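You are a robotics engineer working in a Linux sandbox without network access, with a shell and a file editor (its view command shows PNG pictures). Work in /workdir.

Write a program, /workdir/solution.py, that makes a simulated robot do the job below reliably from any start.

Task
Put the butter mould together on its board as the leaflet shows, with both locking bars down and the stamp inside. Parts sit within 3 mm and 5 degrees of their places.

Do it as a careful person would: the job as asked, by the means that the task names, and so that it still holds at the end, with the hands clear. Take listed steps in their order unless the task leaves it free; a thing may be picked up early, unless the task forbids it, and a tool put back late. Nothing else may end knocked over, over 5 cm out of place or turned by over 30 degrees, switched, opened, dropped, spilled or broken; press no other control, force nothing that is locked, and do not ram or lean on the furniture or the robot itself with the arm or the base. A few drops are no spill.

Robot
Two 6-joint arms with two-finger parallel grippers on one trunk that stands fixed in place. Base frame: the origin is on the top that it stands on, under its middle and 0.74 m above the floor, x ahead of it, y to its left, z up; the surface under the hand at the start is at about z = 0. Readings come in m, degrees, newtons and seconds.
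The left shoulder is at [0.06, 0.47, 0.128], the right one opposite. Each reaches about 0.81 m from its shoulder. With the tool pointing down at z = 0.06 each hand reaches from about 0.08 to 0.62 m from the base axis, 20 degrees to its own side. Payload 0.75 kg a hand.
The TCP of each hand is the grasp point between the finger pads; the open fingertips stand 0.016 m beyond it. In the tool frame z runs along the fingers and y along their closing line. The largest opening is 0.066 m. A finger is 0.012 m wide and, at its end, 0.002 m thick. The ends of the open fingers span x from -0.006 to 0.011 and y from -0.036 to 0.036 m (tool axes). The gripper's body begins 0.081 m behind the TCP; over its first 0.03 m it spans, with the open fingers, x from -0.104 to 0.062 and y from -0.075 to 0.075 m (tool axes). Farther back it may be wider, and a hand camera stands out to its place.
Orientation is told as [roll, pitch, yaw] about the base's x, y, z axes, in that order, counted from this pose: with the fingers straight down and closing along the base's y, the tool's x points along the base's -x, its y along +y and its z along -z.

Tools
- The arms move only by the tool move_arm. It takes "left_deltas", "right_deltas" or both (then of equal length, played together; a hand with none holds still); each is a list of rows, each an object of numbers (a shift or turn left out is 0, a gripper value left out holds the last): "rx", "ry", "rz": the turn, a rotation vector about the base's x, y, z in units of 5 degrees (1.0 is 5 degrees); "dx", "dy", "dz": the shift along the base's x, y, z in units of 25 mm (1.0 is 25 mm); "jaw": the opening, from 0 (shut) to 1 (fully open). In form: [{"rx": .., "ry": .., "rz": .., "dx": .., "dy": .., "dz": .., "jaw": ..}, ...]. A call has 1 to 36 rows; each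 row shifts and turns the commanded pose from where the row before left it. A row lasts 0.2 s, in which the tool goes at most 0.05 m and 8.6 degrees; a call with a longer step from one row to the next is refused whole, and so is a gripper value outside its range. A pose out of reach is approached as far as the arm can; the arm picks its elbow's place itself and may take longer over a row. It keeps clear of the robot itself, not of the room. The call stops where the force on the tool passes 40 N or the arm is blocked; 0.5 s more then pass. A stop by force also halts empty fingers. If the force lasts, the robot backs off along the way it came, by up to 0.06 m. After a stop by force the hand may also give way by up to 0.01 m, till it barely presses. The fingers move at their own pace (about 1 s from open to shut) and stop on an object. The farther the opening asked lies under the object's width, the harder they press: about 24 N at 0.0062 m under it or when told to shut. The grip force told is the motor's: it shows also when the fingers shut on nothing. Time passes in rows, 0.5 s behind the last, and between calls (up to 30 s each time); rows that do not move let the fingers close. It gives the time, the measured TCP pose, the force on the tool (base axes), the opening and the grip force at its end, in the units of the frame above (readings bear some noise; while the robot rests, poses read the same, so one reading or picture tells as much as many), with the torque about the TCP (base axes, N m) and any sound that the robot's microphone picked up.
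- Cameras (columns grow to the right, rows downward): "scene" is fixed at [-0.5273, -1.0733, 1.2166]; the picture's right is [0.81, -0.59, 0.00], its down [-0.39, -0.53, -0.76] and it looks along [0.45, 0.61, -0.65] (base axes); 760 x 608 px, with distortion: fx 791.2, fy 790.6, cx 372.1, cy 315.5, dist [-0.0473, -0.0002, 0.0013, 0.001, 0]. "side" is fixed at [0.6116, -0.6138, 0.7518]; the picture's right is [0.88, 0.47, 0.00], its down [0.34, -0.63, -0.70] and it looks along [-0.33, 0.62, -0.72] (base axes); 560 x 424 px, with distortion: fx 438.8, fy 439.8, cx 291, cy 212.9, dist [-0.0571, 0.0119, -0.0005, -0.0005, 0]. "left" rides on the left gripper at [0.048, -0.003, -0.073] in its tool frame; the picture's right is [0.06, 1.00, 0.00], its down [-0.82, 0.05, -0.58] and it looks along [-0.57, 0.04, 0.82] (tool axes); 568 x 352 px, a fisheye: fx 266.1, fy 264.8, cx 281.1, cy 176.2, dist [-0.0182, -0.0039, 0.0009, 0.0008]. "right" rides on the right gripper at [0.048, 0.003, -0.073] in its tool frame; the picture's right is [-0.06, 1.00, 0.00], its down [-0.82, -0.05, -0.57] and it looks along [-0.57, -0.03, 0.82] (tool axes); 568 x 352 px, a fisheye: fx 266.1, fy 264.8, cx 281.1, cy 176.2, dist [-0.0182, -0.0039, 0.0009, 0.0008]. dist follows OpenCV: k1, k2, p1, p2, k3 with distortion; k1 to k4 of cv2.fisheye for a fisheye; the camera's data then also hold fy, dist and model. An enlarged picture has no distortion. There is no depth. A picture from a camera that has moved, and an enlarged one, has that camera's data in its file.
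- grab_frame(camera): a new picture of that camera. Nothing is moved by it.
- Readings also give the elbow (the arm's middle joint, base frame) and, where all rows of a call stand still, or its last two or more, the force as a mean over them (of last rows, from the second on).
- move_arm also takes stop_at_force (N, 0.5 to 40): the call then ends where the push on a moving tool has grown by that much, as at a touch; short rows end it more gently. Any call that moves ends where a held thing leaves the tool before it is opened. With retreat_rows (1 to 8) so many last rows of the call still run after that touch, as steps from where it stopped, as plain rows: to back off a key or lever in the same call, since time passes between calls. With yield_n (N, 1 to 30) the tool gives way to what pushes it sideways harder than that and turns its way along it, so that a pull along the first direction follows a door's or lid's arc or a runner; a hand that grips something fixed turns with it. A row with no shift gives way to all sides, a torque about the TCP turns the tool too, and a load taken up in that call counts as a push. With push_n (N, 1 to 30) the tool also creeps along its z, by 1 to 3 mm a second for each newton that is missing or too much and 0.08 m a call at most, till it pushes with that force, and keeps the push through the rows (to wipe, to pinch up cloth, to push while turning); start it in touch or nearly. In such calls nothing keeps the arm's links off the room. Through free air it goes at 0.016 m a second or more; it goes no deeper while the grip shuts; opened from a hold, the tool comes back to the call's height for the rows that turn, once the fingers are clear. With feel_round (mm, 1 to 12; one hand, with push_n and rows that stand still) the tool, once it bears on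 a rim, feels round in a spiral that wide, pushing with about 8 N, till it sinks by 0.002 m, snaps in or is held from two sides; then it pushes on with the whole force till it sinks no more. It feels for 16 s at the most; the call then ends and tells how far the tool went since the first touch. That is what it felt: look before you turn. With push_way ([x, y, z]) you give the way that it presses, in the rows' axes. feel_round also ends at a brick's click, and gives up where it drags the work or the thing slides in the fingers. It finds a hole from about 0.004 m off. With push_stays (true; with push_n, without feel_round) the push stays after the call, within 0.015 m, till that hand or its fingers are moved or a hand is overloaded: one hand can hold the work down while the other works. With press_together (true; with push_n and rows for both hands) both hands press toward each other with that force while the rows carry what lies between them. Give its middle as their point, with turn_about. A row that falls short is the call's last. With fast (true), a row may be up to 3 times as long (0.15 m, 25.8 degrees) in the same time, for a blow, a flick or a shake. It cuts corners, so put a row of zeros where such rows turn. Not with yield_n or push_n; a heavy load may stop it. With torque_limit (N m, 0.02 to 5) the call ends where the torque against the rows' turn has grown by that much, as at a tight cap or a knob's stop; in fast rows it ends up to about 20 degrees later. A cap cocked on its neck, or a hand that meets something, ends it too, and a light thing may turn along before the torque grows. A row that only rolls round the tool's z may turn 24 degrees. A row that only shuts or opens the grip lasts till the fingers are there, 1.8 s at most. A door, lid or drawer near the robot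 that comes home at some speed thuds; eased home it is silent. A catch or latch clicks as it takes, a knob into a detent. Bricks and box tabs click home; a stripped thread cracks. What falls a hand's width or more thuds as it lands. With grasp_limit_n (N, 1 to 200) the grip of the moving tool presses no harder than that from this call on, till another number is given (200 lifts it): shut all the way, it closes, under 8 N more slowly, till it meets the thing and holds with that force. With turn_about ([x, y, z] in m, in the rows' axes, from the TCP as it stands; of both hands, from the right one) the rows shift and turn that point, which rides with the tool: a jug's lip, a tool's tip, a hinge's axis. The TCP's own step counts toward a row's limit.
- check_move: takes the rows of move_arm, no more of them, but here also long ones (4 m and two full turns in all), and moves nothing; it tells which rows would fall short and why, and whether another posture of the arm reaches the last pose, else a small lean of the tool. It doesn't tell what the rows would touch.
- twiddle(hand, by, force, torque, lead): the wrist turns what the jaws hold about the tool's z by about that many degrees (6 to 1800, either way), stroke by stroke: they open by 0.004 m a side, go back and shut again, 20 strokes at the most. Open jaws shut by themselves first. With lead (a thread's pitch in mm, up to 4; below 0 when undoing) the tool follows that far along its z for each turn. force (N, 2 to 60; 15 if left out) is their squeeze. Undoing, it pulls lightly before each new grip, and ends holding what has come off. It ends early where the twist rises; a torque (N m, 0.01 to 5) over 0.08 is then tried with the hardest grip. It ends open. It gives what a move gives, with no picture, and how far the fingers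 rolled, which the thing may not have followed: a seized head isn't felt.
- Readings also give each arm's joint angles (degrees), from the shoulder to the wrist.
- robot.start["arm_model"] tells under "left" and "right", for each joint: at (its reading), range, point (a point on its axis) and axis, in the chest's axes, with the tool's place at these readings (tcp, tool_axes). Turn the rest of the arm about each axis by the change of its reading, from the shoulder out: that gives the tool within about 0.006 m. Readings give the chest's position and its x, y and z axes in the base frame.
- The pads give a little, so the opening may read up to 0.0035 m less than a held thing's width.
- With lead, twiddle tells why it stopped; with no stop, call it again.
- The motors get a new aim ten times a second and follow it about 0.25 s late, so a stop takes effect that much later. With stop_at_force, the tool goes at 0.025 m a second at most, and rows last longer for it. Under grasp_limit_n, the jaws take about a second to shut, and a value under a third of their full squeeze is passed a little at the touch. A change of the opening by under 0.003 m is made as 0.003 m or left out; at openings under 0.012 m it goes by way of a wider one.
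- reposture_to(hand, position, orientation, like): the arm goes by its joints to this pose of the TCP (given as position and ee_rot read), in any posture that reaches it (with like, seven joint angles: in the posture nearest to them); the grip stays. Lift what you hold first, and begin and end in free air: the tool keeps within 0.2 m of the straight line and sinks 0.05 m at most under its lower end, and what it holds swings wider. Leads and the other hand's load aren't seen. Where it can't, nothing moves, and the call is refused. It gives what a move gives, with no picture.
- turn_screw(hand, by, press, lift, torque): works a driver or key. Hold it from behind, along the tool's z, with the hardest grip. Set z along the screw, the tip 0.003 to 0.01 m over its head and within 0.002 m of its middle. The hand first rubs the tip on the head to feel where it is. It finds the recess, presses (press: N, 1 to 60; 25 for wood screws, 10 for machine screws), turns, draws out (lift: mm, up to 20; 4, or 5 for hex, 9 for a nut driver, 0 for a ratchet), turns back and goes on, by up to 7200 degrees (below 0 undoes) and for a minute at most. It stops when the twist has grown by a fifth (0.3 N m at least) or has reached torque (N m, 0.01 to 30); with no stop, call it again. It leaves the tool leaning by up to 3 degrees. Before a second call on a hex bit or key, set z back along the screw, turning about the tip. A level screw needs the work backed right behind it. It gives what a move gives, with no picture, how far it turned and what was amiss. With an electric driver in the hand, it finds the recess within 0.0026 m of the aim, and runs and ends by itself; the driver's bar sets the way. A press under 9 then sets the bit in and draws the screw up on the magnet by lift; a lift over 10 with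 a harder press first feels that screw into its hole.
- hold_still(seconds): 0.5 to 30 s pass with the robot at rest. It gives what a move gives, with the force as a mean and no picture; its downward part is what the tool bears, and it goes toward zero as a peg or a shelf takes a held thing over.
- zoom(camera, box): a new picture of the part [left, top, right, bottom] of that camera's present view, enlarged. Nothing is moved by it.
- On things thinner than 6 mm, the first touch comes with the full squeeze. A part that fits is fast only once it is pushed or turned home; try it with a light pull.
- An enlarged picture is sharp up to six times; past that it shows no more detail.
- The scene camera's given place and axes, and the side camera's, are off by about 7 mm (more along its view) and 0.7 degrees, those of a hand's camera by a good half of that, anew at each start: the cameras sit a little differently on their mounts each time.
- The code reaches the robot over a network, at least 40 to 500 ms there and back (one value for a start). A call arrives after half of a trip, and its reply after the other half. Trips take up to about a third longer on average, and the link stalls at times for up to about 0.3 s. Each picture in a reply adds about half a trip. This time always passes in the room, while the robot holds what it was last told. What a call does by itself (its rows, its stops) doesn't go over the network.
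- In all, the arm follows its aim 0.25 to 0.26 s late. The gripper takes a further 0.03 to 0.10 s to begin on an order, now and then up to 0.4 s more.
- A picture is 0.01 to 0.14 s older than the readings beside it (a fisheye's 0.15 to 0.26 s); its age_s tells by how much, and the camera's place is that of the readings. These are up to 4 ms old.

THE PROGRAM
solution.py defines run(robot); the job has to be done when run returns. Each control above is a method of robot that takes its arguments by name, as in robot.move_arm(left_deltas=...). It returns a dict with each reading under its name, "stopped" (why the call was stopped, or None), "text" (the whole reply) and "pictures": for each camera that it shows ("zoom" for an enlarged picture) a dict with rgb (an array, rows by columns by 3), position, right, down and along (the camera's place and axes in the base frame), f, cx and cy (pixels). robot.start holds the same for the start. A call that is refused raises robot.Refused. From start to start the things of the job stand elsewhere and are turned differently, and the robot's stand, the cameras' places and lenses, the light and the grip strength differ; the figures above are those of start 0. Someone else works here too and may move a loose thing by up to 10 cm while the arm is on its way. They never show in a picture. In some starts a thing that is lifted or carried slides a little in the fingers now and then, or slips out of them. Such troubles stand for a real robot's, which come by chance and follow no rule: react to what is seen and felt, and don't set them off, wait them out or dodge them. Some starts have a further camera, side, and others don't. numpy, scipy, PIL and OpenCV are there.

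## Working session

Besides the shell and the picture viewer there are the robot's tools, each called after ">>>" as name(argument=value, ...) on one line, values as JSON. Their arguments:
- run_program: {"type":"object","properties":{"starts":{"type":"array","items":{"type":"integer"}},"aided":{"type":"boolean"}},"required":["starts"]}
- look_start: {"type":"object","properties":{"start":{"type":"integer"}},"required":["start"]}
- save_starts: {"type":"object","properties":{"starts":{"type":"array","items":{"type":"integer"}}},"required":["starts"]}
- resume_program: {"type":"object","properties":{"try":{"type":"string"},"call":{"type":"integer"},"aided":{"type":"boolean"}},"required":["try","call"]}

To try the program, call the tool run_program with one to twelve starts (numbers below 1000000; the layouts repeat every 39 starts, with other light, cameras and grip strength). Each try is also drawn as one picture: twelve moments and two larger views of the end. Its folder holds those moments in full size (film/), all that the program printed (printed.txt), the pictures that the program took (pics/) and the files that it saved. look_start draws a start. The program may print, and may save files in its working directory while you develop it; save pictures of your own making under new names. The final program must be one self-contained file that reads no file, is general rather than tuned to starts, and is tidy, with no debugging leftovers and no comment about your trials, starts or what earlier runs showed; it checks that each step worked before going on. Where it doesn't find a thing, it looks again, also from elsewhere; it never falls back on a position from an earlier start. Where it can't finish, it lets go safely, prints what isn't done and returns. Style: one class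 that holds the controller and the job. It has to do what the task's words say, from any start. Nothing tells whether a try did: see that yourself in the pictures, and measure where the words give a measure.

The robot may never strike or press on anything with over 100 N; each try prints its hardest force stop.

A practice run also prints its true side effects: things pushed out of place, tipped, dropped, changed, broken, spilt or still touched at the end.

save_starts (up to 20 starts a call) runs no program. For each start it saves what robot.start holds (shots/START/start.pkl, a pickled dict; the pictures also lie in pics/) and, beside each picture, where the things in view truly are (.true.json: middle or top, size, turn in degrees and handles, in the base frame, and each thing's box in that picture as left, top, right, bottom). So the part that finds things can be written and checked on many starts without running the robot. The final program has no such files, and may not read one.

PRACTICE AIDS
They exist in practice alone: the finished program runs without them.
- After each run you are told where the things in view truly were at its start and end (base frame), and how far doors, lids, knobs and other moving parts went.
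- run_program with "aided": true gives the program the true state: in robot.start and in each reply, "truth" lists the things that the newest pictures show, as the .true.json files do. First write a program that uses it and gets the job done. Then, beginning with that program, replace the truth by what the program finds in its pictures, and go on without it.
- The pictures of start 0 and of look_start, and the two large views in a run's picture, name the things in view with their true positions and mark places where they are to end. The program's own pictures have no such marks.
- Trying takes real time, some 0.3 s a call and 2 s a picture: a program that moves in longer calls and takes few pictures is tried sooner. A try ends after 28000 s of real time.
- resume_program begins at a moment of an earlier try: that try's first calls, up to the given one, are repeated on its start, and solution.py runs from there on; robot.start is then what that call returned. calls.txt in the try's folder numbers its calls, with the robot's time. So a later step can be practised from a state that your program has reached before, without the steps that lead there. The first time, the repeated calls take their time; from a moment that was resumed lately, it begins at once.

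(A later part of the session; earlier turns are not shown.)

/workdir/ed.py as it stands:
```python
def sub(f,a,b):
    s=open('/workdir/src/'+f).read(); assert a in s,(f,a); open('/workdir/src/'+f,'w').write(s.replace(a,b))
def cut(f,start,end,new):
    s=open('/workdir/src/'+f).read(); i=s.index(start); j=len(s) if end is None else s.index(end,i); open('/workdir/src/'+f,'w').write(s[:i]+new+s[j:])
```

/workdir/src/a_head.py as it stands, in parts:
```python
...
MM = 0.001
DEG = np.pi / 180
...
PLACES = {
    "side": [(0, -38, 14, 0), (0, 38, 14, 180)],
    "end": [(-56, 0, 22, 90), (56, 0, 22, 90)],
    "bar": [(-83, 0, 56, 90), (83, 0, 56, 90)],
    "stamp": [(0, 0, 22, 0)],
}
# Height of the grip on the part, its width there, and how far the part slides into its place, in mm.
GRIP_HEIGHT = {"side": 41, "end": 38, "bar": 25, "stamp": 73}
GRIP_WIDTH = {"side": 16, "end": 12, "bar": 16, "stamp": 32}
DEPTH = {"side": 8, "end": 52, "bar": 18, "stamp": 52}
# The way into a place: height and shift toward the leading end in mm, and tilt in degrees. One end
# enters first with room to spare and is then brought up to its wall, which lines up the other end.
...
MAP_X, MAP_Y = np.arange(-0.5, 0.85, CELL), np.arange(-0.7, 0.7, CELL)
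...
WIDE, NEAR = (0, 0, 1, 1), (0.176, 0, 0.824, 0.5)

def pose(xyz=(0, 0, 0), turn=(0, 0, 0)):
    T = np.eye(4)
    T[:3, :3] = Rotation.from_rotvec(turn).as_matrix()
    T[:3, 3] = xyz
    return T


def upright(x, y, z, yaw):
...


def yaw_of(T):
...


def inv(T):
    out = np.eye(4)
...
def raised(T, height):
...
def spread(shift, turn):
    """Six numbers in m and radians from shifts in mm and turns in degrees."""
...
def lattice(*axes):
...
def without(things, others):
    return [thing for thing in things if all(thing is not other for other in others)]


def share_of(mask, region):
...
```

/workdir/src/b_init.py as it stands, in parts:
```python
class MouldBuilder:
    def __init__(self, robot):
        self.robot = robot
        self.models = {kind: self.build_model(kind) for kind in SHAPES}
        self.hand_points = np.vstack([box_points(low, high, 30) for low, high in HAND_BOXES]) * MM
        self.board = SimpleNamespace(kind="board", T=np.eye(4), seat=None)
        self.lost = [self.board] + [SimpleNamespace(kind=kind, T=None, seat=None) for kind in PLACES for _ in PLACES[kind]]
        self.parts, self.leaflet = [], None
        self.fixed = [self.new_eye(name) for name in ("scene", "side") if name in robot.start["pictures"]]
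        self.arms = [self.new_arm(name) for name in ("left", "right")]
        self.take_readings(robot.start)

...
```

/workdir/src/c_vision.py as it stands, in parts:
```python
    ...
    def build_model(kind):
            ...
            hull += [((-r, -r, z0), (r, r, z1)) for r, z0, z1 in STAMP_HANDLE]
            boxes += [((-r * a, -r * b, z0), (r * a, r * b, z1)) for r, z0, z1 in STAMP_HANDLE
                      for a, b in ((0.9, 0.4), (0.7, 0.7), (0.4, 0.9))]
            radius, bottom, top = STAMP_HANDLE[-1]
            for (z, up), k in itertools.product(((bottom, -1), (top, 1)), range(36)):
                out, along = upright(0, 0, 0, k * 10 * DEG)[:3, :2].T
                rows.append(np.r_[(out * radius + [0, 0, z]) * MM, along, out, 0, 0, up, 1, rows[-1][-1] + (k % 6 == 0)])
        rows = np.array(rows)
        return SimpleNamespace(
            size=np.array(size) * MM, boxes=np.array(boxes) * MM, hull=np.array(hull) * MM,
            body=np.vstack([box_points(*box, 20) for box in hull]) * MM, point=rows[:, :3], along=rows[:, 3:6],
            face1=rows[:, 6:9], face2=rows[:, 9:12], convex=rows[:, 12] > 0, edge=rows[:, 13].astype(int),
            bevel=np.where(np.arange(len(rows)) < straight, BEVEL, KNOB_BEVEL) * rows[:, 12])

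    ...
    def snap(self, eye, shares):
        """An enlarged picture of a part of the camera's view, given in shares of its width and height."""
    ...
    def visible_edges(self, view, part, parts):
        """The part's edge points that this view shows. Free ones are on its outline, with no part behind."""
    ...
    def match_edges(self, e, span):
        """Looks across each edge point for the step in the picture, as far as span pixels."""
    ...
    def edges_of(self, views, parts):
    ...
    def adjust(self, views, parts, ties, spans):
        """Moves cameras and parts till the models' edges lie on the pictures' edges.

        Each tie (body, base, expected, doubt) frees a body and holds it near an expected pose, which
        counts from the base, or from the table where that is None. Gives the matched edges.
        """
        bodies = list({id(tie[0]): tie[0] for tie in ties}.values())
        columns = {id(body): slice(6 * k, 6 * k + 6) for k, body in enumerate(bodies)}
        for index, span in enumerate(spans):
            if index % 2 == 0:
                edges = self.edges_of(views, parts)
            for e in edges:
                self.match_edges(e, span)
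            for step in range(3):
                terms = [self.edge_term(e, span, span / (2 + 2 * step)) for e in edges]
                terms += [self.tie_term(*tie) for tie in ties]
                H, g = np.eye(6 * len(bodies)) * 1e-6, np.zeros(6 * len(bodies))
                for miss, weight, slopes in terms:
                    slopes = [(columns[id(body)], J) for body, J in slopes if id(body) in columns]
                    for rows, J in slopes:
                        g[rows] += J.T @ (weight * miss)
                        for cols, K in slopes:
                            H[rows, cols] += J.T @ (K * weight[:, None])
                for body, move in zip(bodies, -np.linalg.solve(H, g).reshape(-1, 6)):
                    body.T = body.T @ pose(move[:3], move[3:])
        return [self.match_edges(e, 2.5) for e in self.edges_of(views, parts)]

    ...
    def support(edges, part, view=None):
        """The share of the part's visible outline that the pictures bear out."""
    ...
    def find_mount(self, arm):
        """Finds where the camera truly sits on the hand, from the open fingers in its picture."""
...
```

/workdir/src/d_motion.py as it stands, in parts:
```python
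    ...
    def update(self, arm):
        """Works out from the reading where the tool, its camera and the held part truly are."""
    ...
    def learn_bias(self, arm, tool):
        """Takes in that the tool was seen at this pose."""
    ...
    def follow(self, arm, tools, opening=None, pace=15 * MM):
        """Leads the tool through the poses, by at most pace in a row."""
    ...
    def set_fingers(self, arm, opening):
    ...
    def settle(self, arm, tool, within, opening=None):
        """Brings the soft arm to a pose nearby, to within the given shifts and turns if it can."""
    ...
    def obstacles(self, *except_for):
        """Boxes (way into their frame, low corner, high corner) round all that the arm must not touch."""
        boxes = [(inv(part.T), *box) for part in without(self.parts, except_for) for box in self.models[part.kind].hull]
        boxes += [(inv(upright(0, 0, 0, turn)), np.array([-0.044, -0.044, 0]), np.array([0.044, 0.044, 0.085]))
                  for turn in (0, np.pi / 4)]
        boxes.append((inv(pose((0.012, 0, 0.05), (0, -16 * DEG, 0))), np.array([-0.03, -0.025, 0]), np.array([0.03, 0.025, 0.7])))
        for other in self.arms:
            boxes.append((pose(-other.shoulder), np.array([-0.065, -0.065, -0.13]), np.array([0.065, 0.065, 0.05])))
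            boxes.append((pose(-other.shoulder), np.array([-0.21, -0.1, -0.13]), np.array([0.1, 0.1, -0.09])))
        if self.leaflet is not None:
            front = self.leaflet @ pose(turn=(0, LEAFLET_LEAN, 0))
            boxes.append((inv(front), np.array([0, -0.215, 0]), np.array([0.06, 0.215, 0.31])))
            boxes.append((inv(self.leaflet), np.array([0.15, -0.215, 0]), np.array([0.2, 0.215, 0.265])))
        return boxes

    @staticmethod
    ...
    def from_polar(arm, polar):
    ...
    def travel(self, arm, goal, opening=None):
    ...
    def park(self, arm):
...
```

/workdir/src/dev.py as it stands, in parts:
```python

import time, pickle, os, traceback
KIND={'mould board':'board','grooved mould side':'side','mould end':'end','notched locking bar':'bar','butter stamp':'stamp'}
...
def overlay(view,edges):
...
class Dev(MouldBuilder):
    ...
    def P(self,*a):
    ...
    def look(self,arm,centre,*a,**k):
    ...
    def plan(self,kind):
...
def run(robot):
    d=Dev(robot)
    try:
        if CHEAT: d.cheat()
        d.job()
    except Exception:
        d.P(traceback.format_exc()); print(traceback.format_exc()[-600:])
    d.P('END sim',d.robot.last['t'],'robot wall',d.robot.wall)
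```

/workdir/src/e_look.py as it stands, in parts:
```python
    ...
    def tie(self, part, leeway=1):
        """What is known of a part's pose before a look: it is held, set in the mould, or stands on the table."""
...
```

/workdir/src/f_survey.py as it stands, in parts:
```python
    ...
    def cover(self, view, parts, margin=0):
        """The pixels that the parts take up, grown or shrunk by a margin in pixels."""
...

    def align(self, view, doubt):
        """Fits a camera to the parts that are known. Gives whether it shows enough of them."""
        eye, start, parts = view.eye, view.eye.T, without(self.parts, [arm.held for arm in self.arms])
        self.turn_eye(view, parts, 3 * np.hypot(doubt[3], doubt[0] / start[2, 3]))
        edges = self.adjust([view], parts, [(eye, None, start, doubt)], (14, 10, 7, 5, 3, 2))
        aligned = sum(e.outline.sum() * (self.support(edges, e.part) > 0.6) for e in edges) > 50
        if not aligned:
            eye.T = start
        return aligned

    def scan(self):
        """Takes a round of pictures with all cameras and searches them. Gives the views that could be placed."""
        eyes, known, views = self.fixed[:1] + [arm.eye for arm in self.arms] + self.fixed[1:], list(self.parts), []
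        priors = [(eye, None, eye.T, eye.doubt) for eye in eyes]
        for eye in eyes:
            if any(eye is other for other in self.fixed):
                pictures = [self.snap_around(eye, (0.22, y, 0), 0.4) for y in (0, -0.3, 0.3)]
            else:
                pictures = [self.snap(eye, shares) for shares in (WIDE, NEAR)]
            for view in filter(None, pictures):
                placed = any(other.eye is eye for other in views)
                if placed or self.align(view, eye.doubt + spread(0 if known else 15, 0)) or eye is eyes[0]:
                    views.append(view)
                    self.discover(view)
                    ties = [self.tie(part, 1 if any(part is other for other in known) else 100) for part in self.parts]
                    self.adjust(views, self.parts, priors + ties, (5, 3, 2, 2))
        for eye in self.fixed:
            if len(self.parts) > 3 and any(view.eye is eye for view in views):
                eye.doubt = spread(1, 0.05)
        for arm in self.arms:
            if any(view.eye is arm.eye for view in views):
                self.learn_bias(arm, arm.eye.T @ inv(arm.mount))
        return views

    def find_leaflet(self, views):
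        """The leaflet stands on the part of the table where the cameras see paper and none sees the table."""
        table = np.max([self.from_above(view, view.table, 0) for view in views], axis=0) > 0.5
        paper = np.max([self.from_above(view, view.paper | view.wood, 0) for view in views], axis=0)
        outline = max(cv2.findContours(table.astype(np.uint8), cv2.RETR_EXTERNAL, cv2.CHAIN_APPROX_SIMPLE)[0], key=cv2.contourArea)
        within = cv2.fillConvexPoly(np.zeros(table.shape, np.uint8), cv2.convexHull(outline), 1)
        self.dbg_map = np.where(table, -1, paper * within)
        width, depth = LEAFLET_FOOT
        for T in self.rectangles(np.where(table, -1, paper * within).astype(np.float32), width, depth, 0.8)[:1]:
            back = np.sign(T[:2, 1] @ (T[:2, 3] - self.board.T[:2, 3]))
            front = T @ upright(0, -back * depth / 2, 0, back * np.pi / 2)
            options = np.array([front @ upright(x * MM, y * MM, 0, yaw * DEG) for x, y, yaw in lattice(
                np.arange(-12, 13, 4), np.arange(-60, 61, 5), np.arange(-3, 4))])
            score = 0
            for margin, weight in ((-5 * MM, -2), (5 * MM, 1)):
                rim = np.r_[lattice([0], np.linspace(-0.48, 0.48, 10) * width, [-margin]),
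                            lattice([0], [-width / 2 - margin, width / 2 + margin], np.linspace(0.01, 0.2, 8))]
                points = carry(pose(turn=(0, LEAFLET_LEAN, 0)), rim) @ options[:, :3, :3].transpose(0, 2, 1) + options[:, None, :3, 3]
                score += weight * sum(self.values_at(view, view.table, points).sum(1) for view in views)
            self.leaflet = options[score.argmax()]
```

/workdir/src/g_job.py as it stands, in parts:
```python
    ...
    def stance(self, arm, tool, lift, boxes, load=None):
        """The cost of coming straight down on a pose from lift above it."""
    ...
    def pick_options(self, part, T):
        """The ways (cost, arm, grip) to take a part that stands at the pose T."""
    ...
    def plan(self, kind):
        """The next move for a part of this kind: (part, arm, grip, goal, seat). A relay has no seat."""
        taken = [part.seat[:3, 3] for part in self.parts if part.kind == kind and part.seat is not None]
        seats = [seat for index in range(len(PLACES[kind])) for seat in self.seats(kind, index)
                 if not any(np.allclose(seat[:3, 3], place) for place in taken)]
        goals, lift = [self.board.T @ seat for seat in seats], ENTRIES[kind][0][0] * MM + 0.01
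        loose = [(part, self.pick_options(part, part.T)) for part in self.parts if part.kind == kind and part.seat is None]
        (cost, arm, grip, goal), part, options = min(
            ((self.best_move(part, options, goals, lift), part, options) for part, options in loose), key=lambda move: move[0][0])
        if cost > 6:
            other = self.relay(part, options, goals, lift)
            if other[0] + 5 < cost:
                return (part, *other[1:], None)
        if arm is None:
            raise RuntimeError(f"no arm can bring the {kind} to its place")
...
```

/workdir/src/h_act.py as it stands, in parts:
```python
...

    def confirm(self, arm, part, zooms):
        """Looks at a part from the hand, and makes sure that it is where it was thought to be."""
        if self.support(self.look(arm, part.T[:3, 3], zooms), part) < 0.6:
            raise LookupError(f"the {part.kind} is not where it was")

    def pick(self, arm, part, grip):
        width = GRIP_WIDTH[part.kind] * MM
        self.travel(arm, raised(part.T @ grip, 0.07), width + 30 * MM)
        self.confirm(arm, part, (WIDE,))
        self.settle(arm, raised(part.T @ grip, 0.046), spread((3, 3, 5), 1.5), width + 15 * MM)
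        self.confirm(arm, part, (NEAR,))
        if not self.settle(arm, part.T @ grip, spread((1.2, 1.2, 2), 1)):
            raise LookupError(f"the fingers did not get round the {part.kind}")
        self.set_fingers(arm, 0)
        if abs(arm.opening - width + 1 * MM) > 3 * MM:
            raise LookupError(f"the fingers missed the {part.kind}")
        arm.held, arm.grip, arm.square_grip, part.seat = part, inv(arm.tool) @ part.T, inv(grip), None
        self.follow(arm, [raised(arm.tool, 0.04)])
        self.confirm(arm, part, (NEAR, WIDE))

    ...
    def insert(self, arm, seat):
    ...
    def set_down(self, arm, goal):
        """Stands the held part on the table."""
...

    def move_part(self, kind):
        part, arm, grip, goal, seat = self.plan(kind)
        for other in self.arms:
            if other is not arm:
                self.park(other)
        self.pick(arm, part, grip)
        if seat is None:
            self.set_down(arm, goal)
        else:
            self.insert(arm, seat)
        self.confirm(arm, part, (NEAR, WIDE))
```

View /workdir/m.png

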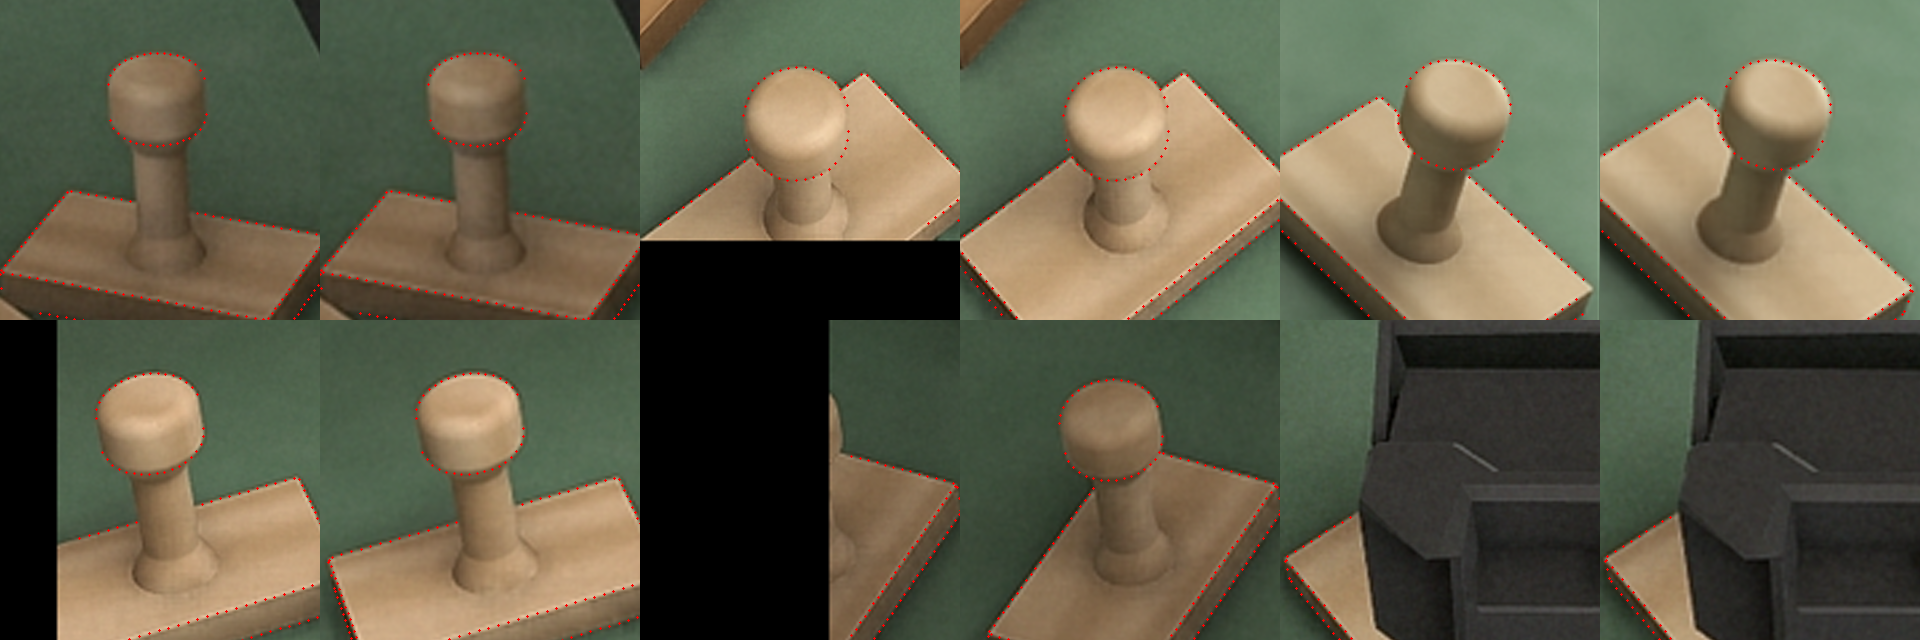

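```bash
cd /workdir; python3 - <<'EOF'
from ed import *
sub('a_head.py','''# Height of the grip on the part, its width there, and how far the part slides into its place, in mm.''','''# Height of the grip on the part and its width there, in mm.''')
sub('a_head.py','''DEPTH = {"side": 8, "end": 52, "bar": 18, "stamp": 52}\n''','')
sub('b_init.py','self.parts, self.leaflet = [], None','self.parts, self.leaflet, self.wall = [], None, None')
sub('d_motion.py','''            boxes.append((inv(front), np.array([0, -0.215, 0]), np.array([0.06, 0.215, 0.31])))
            boxes.append((inv(self.leaflet), np.array([0.15, -0.215, 0]), np.array([0.2, 0.215, 0.265])))
''','''            boxes.append((inv(front), np.array([0, -0.215, 0]), np.array([0.06, 0.215, 0.31])))
            boxes.append((inv(self.leaflet), np.array([0.15, -0.215, 0]), np.array([0.2, 0.215, 0.265])))
            boxes.append((inv(self.wall), np.array([0, -1, 0]), np.array([0.3, 1, 1])))
''')
sub('f_survey.py','''            self.leaflet = options[score.argmax()]
''','''            self.leaflet = options[score.argmax()]
            self.wall = upright(0, 0, 0, np.round(yaw_of(front) / (np.pi / 2)) * np.pi / 2)
            self.wall[:3, 3] = self.wall[:3, 0] * (lattice(MAP_X, MAP_Y, [0])[within.ravel() > 0] @ self.wall[:3, 0]).max()

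    def survey(self):
        """Finds the lost parts and the leaflet, looking from more places as long as something is missing."""
        stations = [(arm, None) for arm in self.arms[:1]] + [(arm, bearing * DEG) for bearing in (50, 85, 20, 115) for arm in self.arms]
        for arm, bearing in [(None, None)] + stations:
            if arm:
                for other in self.arms:
                    if other is not arm or bearing is None:
                        self.park(other)
            if bearing is not None:
                goal = self.from_polar(arm, [-np.sign(arm.shoulder[1]) * bearing, 0.27, 0.2, 0, 0, 0])
                if self.stance(arm, goal, 0, self.obstacles(arm.held)) > 1:
                    continue
                self.travel(arm, goal)
            views = self.scan()
            if self.leaflet is None and self.board in self.parts:
                self.find_leaflet(views + [self.snap(self.fixed[0], WIDE)])
            if not self.lost and (self.leaflet is not None or arm):
                return
        raise RuntimeError("cannot find the " + " and the ".join(part.kind for part in self.lost))
''')
sub('f_survey.py','''                    views.append(view)
''','''                    views.append(view)
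                    self.drop_absent(view)
''')
sub('f_survey.py','''    def align(self''','''    def drop_absent(self, view):
        """Forgets the parts in whose place the picture shows the table."""
        for part in without(self.parts, [arm.held for arm in self.arms]):
            inner = self.cover(view, [part], -2) & ~view.robot
            if part in self.parts and inner.sum() > 150 and share_of(view.table, inner) > (0.1 if part is self.board else 0.35):
                self.forget(part)

    def align(self''')
# identity comparison for the records
sub('a_head.py','def pose(xyz','''class Record(SimpleNamespace):
    """Named fields; two records are the same only if they are one object."""
    __eq__, __ne__, __hash__ = object.__eq__, object.__ne__, object.__hash__


def pose(xyz''')
import glob,re
for f in glob.glob('src/[a-h]_*.py')+['src/dev.py']:
    s=open(f).read(); s=s.replace('SimpleNamespace(','Record(').replace('class Record(Record','class Record(SimpleNamespace'); open(f,'w').write(s)
sub('a_head.py','return [thing for thing in things if all(thing is not other for other in others)]','return [thing for thing in things if thing not in others]')
sub('f_survey.py','if any(eye is other for other in self.fixed):','if eye in self.fixed:')
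sub('f_survey.py','1 if any(part is other for other in known) else 100','1 if part in known else 100')
sub('c_vision.py','''        bodies = list({id(tie[0]): tie[0] for tie in ties}.values())
        columns = {id(body): slice(6 * k, 6 * k + 6) for k, body in enumerate(bodies)}''','''        bodies = list(dict.fromkeys(tie[0] for tie in ties))
        columns = {body: slice(6 * k, 6 * k + 6) for k, body in enumerate(bodies)}''')
sub('c_vision.py','[(columns[id(body)], J) for body, J in slopes if id(body) in columns]','[(columns[body], J) for body, J in slopes if body in columns]')
sub('e_look.py','''        self.learn_bias(arm, arm.eye.T @ inv(arm.mount))
''','''        if sum(e.outline.sum() for e in edges if e.view in views and e.part is not arm.held and self.support(edges, e.part) > 0.5) > 20:
            self.learn_bias(arm, arm.eye.T @ inv(arm.mount))
        self.update(arm)
''')
cut('h_act.py','    def confirm(','    def pick(','''    def confirm(self, arm, part, zooms):
        """Looks at a part from the hand, and makes sure that it is where it was thought to be."""
        edges = self.look(arm, part.T[:3, 3], zooms)
        if self.support(edges, part) < 0.6:
            if part is not arm.held:
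                self.forget(part)
            raise LookupError(f"the {part.kind} is not where it was")
        return edges

    def check_grooves(self, side, edges):
        """Makes sure that a side is not the other way round."""
        turned = Record(kind="side", T=side.T @ upright(0, 0, 0, np.pi))
        others = [self.visible_edges(e.view, turned, without(self.parts, [side]) + [turned]) for e in edges if e.part is side]
        if self.support([self.match_edges(e, 2.5) for e in others if len(e.point)], turned) > self.support(edges, side) + 0.03:
            side.T = turned.T
            raise LookupError("the side's grooves face the other way")

''')
sub('h_act.py','''        self.confirm(arm, part, (NEAR,))
        if not self.settle(arm, part.T @ grip, spread((1.2, 1.2, 2), 1)):
            raise LookupError(f"the fingers did not get round the {part.kind}")
''','''        edges = self.confirm(arm, part, (NEAR,))
        if part.kind == "side":
            self.check_grooves(part, edges)
        if not self.settle(arm, part.T @ grip, spread((1.2, 1.2, 2), 1)):
            raise LookupError(f"the fingers did not get round the {part.kind}")
''')
cut('h_act.py','    def move_part(',None,'''    def move_part(self, kind):
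        part, arm, grip, goal, seat = self.plan(kind)
        for other in without(self.arms, [arm]):
            self.park(other)
        if arm.held is None:
            self.pick(arm, part, grip)
        if seat is None:
            self.set_down(arm, goal)
        else:
            self.insert(arm, seat)
        self.confirm(arm, part, (NEAR, WIDE))

    # ---- The job ----

    def draw_back(self):
        """Lifts the hands straight up and clear of the parts; an empty hand first lets go of what it may touch."""
        for arm in self.arms:
            if arm.tool[2, 3] < 0.15:
                if arm.held is None and arm.opening < 35 * MM:
                    self.set_fingers(arm, max(arm.opening + 10 * MM, 26 * MM))
                self.follow(arm, [raised(arm.tool, 0.17 - arm.tool[2, 3])], pace=10 * MM)

    def left_to_do(self):
        return [kind for kind in PLACES for part in self.parts + self.lost
                if part.kind == kind and (part.seat is None or part in self.lost)]

    def assemble(self):
        for _ in range(25):
            try:
                self.draw_back()
                self.survey()
                while self.left_to_do():
                    self.move_part(self.left_to_do()[0])
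                return
            except LookupError as setback:
                print(f"Looking again: {setback}.")
        raise RuntimeError("too many setbacks")

    def job(self):
        try:
            for arm in self.arms:
                self.find_mount(arm)
            self.assemble()
            print("The mould is put together.")
        except (RuntimeError, self.robot.Refused) as trouble:
            print(f"Giving up: {trouble}. Not in place: {', '.join(self.left_to_do())}.")
        for arm in self.arms:
            self.park(arm)
''')
sub('g_job.py','''        loose = [(part, self.pick_options(part, part.T)) for part in self.parts if part.kind == kind and part.seat is None]
''','''        loose = [(arm.held, [(0, arm, inv(arm.grip))]) for arm in self.arms if arm.held] or [
            (part, self.pick_options(part, part.T)) for part in self.parts if part.kind == kind and part.seat is None]
''')
# dev hooks
sub('dev.py','#EXP','''    def scan(self):
        views=super().scan()
        self.P('SCAN',''.join(v.eye.name[0] if v.eye.name!='side' else 'x' for v in views),'lost',[p.kind for p in self.lost],' '.join('%s(%.0f,%.0f,%.0f)'%(p.kind[:2],*p.T[:2,3]/MM,yaw_of(p.T)/DEG) for p in self.parts if p.seat is None))
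        edges=[self.match_edges(e,2.5) for e in self.edges_of(views,self.parts)]
        ims=[cv2.resize(overlay(v,edges),(700,620),interpolation=cv2.INTER_AREA) for v in views]
        while len(ims)%3: ims.append(ims[0]*0)
        cv2.imwrite('o/%04d.jpg'%self.robot.n,np.vstack([np.hstack(ims[k:k+3]) for k in range(0,len(ims),3)]),[1,88])
        return views
    def forget(self,part):
        self.P('FORGET',part.kind,np.round(part.T[:3,3],3)); super().forget(part)
    def draw_back(self):
        if sys.exc_info()[1]: self.P('SETBACK',sys.exc_info()[1])
        super().draw_back()
#EXP''')
sub('dev.py','import time, pickle, os, traceback','import time, pickle, os, traceback, sys, builtins')
sub('dev.py','''    d=Dev(robot)
''','''    d=Dev(robot)
    def say(*a,**k):
        if 'file' not in k: d.P('SAY',*a)
        builtins.print(*a,**k)
    globals()['print']=say
''')
sub('dev.py','''    def draw_back(self):
        if sys.exc_info()[1]: self.P('SETBACK',sys.exc_info()[1])
        super().draw_back()
''','')
EOF
python3 build.py lib; python3 t11.py 0 34; python3 build.py; cat > st.sh <<'EOF'
#!/bin/bash
# summary of the runs with a prefix
for d in runs/$1*; do echo "== $d $(grep -c 'WORK.*True' $d/out.txt) ok, $(grep -c 'WORK.*False' $d/out.txt) retries, $(grep -c RELAY $d/out.txt) relays; $(tail -1 $d/out.txt)"; grep "SAY\|STOPPED\|Error\|FORGET\|WORK.*False" $d/out.txt | grep -v "put together"| cut -c1-170 | head -${2:-8}; done
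EOF
chmod +x st.sh
```

```text
0 sssllrrxxx bo:5/-0.4 en:5/-0.5 si:4/-0.1 si:5/0.1 ba:5/0.3 en:4/0.2 ba:4/0.2 st:4/0.4 lost [] leaf [-2. -5.  0.] 14.7s
34 sssllrrxxx bo:4/0.6 en:4/-0.3 en:4/-0.0 si:4/0.5 si:4/0.4 st:4/0.1 ba:5/0.5 ba:4/0.8 lost [] leaf [-0.11  0.04] 11.7s
```

>>> run_program(starts=[41,44,46,73])

```text
start 41: the program ran to its end; ended at 979 s after 832 calls; force stops 0; side effects: none; picture: runs/013_start41/film.png
truly, at the start (base frame, m): mould board middle [0.353, 0.009, 0.011], turned -8.0 degrees; grooved mould side middle [0.173, 0.325, 0.03], turned 67.0 degrees; mould end middle [0.161, -0.231, 0.026], turned -92.0 degrees; notched locking bar middle [0.251, -0.16, 0.014], turned -116.0 degrees; grooved mould side middle [0.35, 0.283, 0.03], turned 81.0 degrees; mould end middle [0.248, -0.289, 0.026], turned -94.0 degrees; notched locking bar middle [0.378, -0.338, 0.014], turned -98.0 degrees; butter stamp middle [0.463, 0.316, 0.042], turned -67.0 degrees; mould leaflet middle [0.611, -0.055, 0.133], turned -93.0 degrees
truly, at the end (base frame, m): mould board middle [0.353, 0.009, 0.011], turned -8.0 degrees; grooved mould side middle [0.347, -0.029, 0.044], turned -9.0 degrees; mould end middle [0.409, 0.002, 0.048], turned -8.0 degrees; notched locking bar middle [0.24, -0.174, 0.008], turned 54.0 degrees; grooved mould side middle [0.358, 0.047, 0.044], turned 172.0 degrees; mould end middle [0.298, 0.018, 0.048], turned -8.0 degrees; notched locking bar middle [0.271, 0.021, 0.07], turned -9.0 degrees; butter stamp middle [0.463, 0.316, 0.042], turned -67.0 degrees
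Looking again: the side's grooves face the other way.
Looking again: the side's grooves face the other way.
Looking again: the bar slipped out of the fingers.
Looking again: the bar is not where it was.
Looking again: the bar is not where it was.
Looking again: the bar is not where it was.
Looking again: the bar is not where it was.
Looking again: the bar is not where it was.
Looking again: the bar is not where it was.
Looking again: the bar is not where it was.
Looking again: the bar is not where it was.
Looking again: the bar is not where it was.
Looking again: the bar is not where it was.
Looking again: the bar is not where it was.
Looking again: the bar is not where it was.
Looking again: the bar is not where it was.
Looking again: the bar is not where it was.
Looking again: the bar is not where it was.
Looking again: the bar is not where it was.
Looking again: the bar is not where it was.
Looking again: the bar is not where it was.
Looking again: the bar is not where it was.
Looking again: the bar is not where it was.
Looking again: the bar is not where it was.
Looking again: the bar is not where it was.
Giving up: too many setbacks. Not in place: bar, stamp.

start 44: the program ran to its end; ended at 2297 s after 1309 calls; force stops 0; side effects: none; picture: runs/013_start44/film.png
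truly, at the start (base frame, m): mould board middle [0.38, -0.011, 0.011], turned 58.0 degrees; grooved mould side middle [0.163, -0.029, 0.03], turned -67.0 degrees; mould end middle [0.134, -0.189, 0.026], turned -90.0 degrees; notched locking bar middle [0.469, -0.242, 0.014], turned -152.0 degrees; grooved mould side middle [0.383, 0.379, 0.03], turned 15.0 degrees; mould end middle [0.36, -0.257, 0.026], turned -96.0 degrees; notched locking bar middle [0.319, -0.366, 0.014], turned -88.0 degrees; butter stamp middle [0.346, 0.216, 0.042], turned 74.0 degrees; mould leaflet middle [0.619, 0.024, 0.133], turned -90.0 degrees
truly, at the end (base frame, m): mould board middle [0.377, -0.015, 0.011], turned 57.0 degrees; grooved mould side middle [0.345, 0.006, 0.044], turned -123.0 degrees; mould end middle [0.407, 0.033, 0.048], turned 57.0 degrees; notched locking bar middle [0.491, -0.23, 0.008], turned 26.0 degrees; grooved mould side middle [0.409, -0.035, 0.044], turned 57.0 degrees; mould end middle [0.347, -0.062, 0.048], turned -123.0 degrees; notched locking bar middle [0.332, -0.085, 0.07], turned -123.0 degrees; butter stamp middle [0.346, 0.216, 0.042], turned 74.0 degrees
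Looking again: the end is not where it was.
Looking again: the bar slipped out of the fingers.
Looking again: the bar is not where it was.
Looking again: the bar is not where it was.
Looking again: the bar is not where it was.
Looking again: the bar is not where it was.
Looking again: the bar is not where it was.
Looking again: the bar is not where it was.
Looking again: the bar is not where it was.
Looking again: the bar is not where it was.
Looking again: the bar is not where it was.
Looking again: the bar is not where it was.
Looking again: the bar is not where it was.
Looking again: the bar is not where it was.
Looking again: the bar is not where it was.
Looking again: the bar is not where it was.
Looking again: the bar is not where it was.
Looking again: the bar is not where it was.
Looking again: the bar is not where it was.
Looking again: the bar is not where it was.
Looking again: the bar is not where it was.
Looking again: the bar is not where it was.
Looking again: the bar is not where it was.
Looking again: the bar is not where it was.
Looking again: the bar is not where it was.
Giving up: too many setbacks. Not in place: bar, stamp.

start 46: the program ran to its end; ended at 319 s after 334 calls; force stops 0; side effects: mould side0 is still touched; picture: runs/013_start46/film.png
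truly, at the start (base frame, m): mould board middle [0.162, 0.08, 0.011], turned -89.0 degrees; grooved mould side middle [-0.127, 0.076, 0.03], turned 54.0 degrees; mould end middle [0.045, -0.119, 0.026], turned -65.0 degrees; notched locking bar middle [0.225, -0.379, 0.014], turned 25.0 degrees; grooved mould side middle [0.279, 0.2, 0.03], turned -83.0 degrees; mould end middle [-0.044, -0.269, 0.026], turned -77.0 degrees; notched locking bar middle [0.193, -0.148, 0.014], turned 16.0 degrees; butter stamp middle [0.009, 0.218, 0.042], turned -102.0 degrees; mould leaflet middle [0.439, -0.018, 0.133], turned -89.0 degrees
truly, at the end (base frame, m): mould board middle [0.162, 0.081, 0.011], turned -89.0 degrees; grooved mould side middle [-0.092, 0.142, 0.066], turned 69.0 degrees; mould end middle [0.045, -0.119, 0.026], turned -65.0 degrees; notched locking bar middle [0.225, -0.379, 0.014], turned 25.0 degrees; grooved mould side middle [0.124, 0.081, 0.044], turned -89.0 degrees; mould end middle [-0.044, -0.269, 0.026], turned -77.0 degrees; notched locking bar middle [0.193, -0.148, 0.014], turned 16.0 degrees; butter stamp middle [0.009, 0.218, 0.042], turned -102.0 degrees
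Looking again: the fingers did not get round the side.
Giving up: the side does not go into its place. Not in place: side, end, end, bar, bar, stamp.

start 73: the program ran to its end; ended at 691 s after 530 calls; force stops 0; side effects: none; picture: runs/013_start73/film.png
truly, at the start (base frame, m): mould board middle [0.295, 0.055, 0.011], turned 14.0 degrees; grooved mould side middle [0.041, -0.108, 0.03], turned 23.0 degrees; mould end middle [0.305, 0.227, 0.026], turned 80.0 degrees; notched locking bar middle [-0.028, 0.141, 0.014], turned -20.0 degrees; grooved mould side middle [0.314, -0.221, 0.03], turned 14.0 degrees; mould end middle [0.287, 0.31, 0.026], turned 79.0 degrees; notched locking bar middle [0.053, 0.179, 0.014], turned 6.0 degrees; butter stamp middle [0.143, -0.3, 0.042], turned -108.0 degrees
truly, at the end (base frame, m): mould board middle [0.295, 0.056, 0.011], turned 15.0 degrees; grooved mould side middle [0.286, 0.093, 0.044], turned -165.0 degrees; mould end middle [0.35, 0.07, 0.048], turned 14.0 degrees; notched locking bar middle [0.376, 0.077, 0.07], turned 14.0 degrees; grooved mould side middle [0.305, 0.019, 0.044], turned 15.0 degrees; mould end middle [0.241, 0.041, 0.048], turned 14.0 degrees; notched locking bar middle [0.215, 0.035, 0.07], turned 15.0 degrees; butter stamp middle [0.295, 0.054, 0.064], turned 15.0 degrees
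The mould is put together.
```

```bash
cd /workdir; ./st.sh 013 6; for s in 41 44; do grep -B8 -A3 -m1 "STOPPED" runs/013_start$s/out.txt | cut -c1-200; done; grep -v step runs/013_start46/out.txt | sed -n '8,40p' | cut -c1-190
```

```text
== runs/013_start41 11 ok, 0 retries, 0 relays;  832 1579 END sim 979.000 robot wall 1360.254
  18   61 SAY Looking again: the side's grooves face the other way.
  78  164 SAY Looking again: the side's grooves face the other way.
 506  907 FORGET bar [ 0.252 -0.16   0.041]
 506  907   STOPPED the bar slipped out of the fingers stopped in row 4 (right hand): the held thing left the tool; the commanded pose is now the measured one
 506  907 SAY Looking again: the bar slipped out of the fingers.
 520  942 FORGET bar [ 0.138 -0.674  0.   ]
== runs/013_start44 5 ok, 0 retries, 27 relays; 1309 3298 END sim 2297.200 robot wall 2660.482
 209  507 SAY Looking again: the end is not where it was.
 359  826 FORGET bar [ 0.472 -0.237  0.037]
 359  826   STOPPED the bar slipped out of the fingers stopped in row 4 (right hand): the held thing left the tool; the commanded pose is now the measured one
 359  826 SAY Looking again: the bar slipped out of the fingers.
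 384  891 FORGET bar [ 0.49  -0.226 -0.   ]
 384  891 SAY Looking again: the bar is not where it was.
== runs/013_start46 1 ok, 8 retries, 0 relays;  334  534 END sim 318.600 robot wall 500.473
  58  127 SAY Looking again: the fingers did not get round the side.
 113  220 WORK side False calls 24
 144  271 WORK side False calls 24
 175  317 WORK side False calls 24
 206  359 WORK side False calls 24
 237  401 WORK side False calls 24
== runs/013_start73 13 ok, 0 retries, 0 relays;  530 1173 END sim 691.000 robot wall 1129.610
 489  879 WORK bar True calls 24
 492  884   look r 2 d [ -0.08   0.08  -0.31 |  0.13  -0.11   0.01] grip [  0.28   0.10  -0.79 | -0.06  -0.10   0.10] bo1.00 en0.98 si0.98 si0.66 ba*0.98 en0.96
 492  884 RELEASE [ -1.98  -0.49  -0.62 |  0.29   0.91  -0.19] [ 0.8 -1.9 10.2] board [355.    8.4]
 497  891   look r 2 d [  0.18  -0.32   0.47 |  0.01  -0.06  -0.05]  bo1.00 en0.94 en0.99 si0.97 si0.89 ba0.90
 497  892 PLAN bar right tilt 24 [ 0.  0. 25.] from [ 0.252 -0.16 ] to [ 0.437 -0.004  0.056] 
 499  898   look r 1 d [  0.67   1.61   0.05 | -0.11   0.01  -0.14]  bo1.00 en0.72 en0.50 ba1.00 si0.85 si0.88 ba0.46
 501  901   look r 1 d [ -0.36  -0.03  -0.16 |  0.01   0.19   0.02]  bo1.00 ba1.00 si0.25
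 506  907 FORGET bar [ 0.252 -0.16   0.041]
 506  907   STOPPED the bar slipped out of the fingers stopped in row 4 (right hand): the held thing left the tool; the commanded pose is now the measured one
 506  907 SAY Looking again: the bar slipped out of the fingers.
 518  933 SCAN sssllrrxxx lost [] bo(354,9,-9) st(465,315,113) ba(138,-675,-0)
 518  933 PLAN bar right tilt 24 [ 0.  0. 25.] from [ 0.138 -0.675] to [ 0.436 -0.004  0.056] 
 339  789 WORK bar True calls 31
 342  795   look r 2 d [ -0.03   0.14  -0.06 |  0.10   0.03  -0.01] grip [ -0.06   0.20  -0.21 |  0.24  -0.05   0.18] bo1.00 si1.00 si0.98 ba*0.98 en0.85 ba1.00 en1.00
 342  795 RELEASE [ -0.35   1.08   0.04 |  0.76  -0.03  -0.04] [-0.7 -0.6 11.3] board [380.5  -9. ]
 347  804   look r 2 d [  0.23  -0.01   0.72 |  0.03  -0.05   0.01]  bo1.00 si0.93 en0.58 si0.99 ba0.99 en0.99 ba0.98
 347  804 PLAN bar right tilt 0 [ 0.  0. 25.] from [ 0.472 -0.236] to [0.22 0.   0.  ] RELAY
 349  811   look r 1 d [ -0.04  -6.19  -2.23 |  0.46   0.12   0.26]  bo1.00 si0.82 ba0.84 en0.84 ba1.00
 352  815   look r 1 d [  0.27   0.35   1.01 |  0.17   0.04  -0.08]  bo0.96 si0.42 ba1.00
 359  826 FORGET bar [ 0.472 -0.237  0.037]
 359  826   STOPPED the bar slipped out of the fingers stopped in row 4 (right hand): the held thing left the tool; the commanded pose is now the measured one
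 359  826 SAY Looking again: the bar slipped out of the fingers.
 371  853 SCAN sssllrrxxx lost ['bar'] bo(381,-9,57) st(350,222,74)
 382  882 SCAN sssllrrxxx lost [] bo(381,-9,57) st(350,222,74) ba(490,-227,115)
  45  106 WORK side True calls 13
  48  110   look l 2 d [  0.17  -0.23   1.36 |  0.01   0.35   0.06] grip [ -0.13  -0.05  -0.21 | -0.11  -0.13  -0.07] bo0.97 ba1.00 si*0.96 st1.00
  48  110 RELEASE [  0.30   0.29   0.08 | -0.63  -0.18  -0.08] [-1.5  5.4 15.8] board [163.5  76.6]
  53  117   look l 2 d [  0.32  -0.12  -0.03 |  0.04   0.15   0.04]  bo1.00 ba1.00 si0.99 st0.88 en1.00
  53  117 PLAN side left tilt 8 [ 0.  0. 41.] from [-0.126  0.072] to [0.201 0.078 0.014] 
  55  122   look l 1 d [  0.89  -2.10  -0.23 | -0.20  -0.38  -0.28]  bo1.00 si0.96 st0.93
  57  125   look l 1 d [ -0.10  -0.05   0.85 |  0.09   0.03   0.00]  bo1.00 si1.00 st0.98
  58  127 SAY Looking again: the fingers did not get round the side.
  70  146 SCAN sssllrrxxx lost [] bo(163,78,91) ba(194,-152,106) en(-42,-272,13) si(-126,73,54) st(11,214,77) ba(226,-383,115) en(47,-122,25)
  70  146 PLAN side left tilt 8 [ 0.  0. 41.] from [-0.126  0.073] to [0.201 0.078 0.014] 
  72  152   look l 1 d [  3.24  -2.03  -0.77 | -0.32   0.12  -0.02]  bo1.00 si0.96 st1.00
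  74  154   look l 1 d [ -0.23  -0.07   0.06 |  0.02   0.02  -0.01]  si0.95
  81  165   look l 2 d [  0.09   0.08   0.29 | -0.01  -0.05   0.00] grip [  0.08   0.99  -0.20 | -0.44   0.30   0.13] si*0.92 bo1.00 st1.00
  84  172   look l 2 d [ -0.38   0.42   0.70 |  0.19   0.04   0.03] grip [ -0.03  -0.07  -0.09 | -0.07   0.09   0.01] bo1.00 si*0.80 st0.98 en1.00 ba0.99 si0.92
  89  181   look l 4 d [  0.02  -0.18   0.14 |  0.14  -0.04  -0.05] grip [ -0.07   0.03   0.02 |  0.03   0.08   0.01] bo1.00 si*0.80 st0.96 ba0.99 si0.98
 113  220 WORK side False calls 24
 120  235   look l 4 d [ -0.18  -0.08  -0.53 | -0.05   0.16   0.12] grip [  0.02   0.05  -0.02 |  0.11  -0.11   0.02] si*0.96 st0.98 bo1.00 ba1.00 si0.98
 144  271 WORK side False calls 24
 151  281   look l 4 d [ -0.02  -0.02  -0.12 |  0.09  -0.05   0.05] grip [ -0.03  -0.01   0.05 |  0.05   0.01   0.05] si*0.97 st1.00 bo1.00 ba0.99 si0.98
 175  317 WORK side False calls 24
 182  327   look l 4 d [ -0.15   0.04   0.01 |  0.04  -0.06  -0.10] grip [ -0.00   0.04  -0.04 |  0.09   0.05   0.03] si*0.97 st1.00 bo1.00 ba0.95 si0.98
 206  359 WORK side False calls 24
 213  369   look l 4 d [ -0.04   0.02  -0.04 |  0.06  -0.01  -0.05] grip [  0.03   0.08   0.01 |  0.08  -0.01  -0.00] si*0.97 st1.00 bo1.00 ba0.98 si0.98
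 237  401 WORK side False calls 24
 244  410   look l 4 d [ -0.15   0.10  -0.20 | -0.02  -0.01  -0.01] grip [ -0.01   0.01  -0.01 |  0.02   0.01   0.02] si*0.96 st1.00 bo1.00 ba0.99 si0.97
 268  442 WORK side False calls 24
 275  452   look l 4 d [  0.07  -0.10  -0.11 | -0.08   0.06   0.03] grip [ -0.01  -0.02   0.01 |  0.01  -0.02   0.01] si*0.96 st1.00 bo1.00 ba0.97 si0.98
 299  485 WORK side False calls 24
 306  496   look l 4 d [ -0.03   0.02   0.10 |  0.05   0.04   0.03] grip [  0.01  -0.02   0.02 | -0.01  -0.03   0.02] si*0.97 st1.00 bo1.00 ba0.99 si0.98
 330  527 WORK side False calls 24
 332  529 SAY Giving up: the side does not go into its place. Not in place: side, end, end, bar, bar, stamp.
 334  534 END sim 318.600 robot wall 500.473
```

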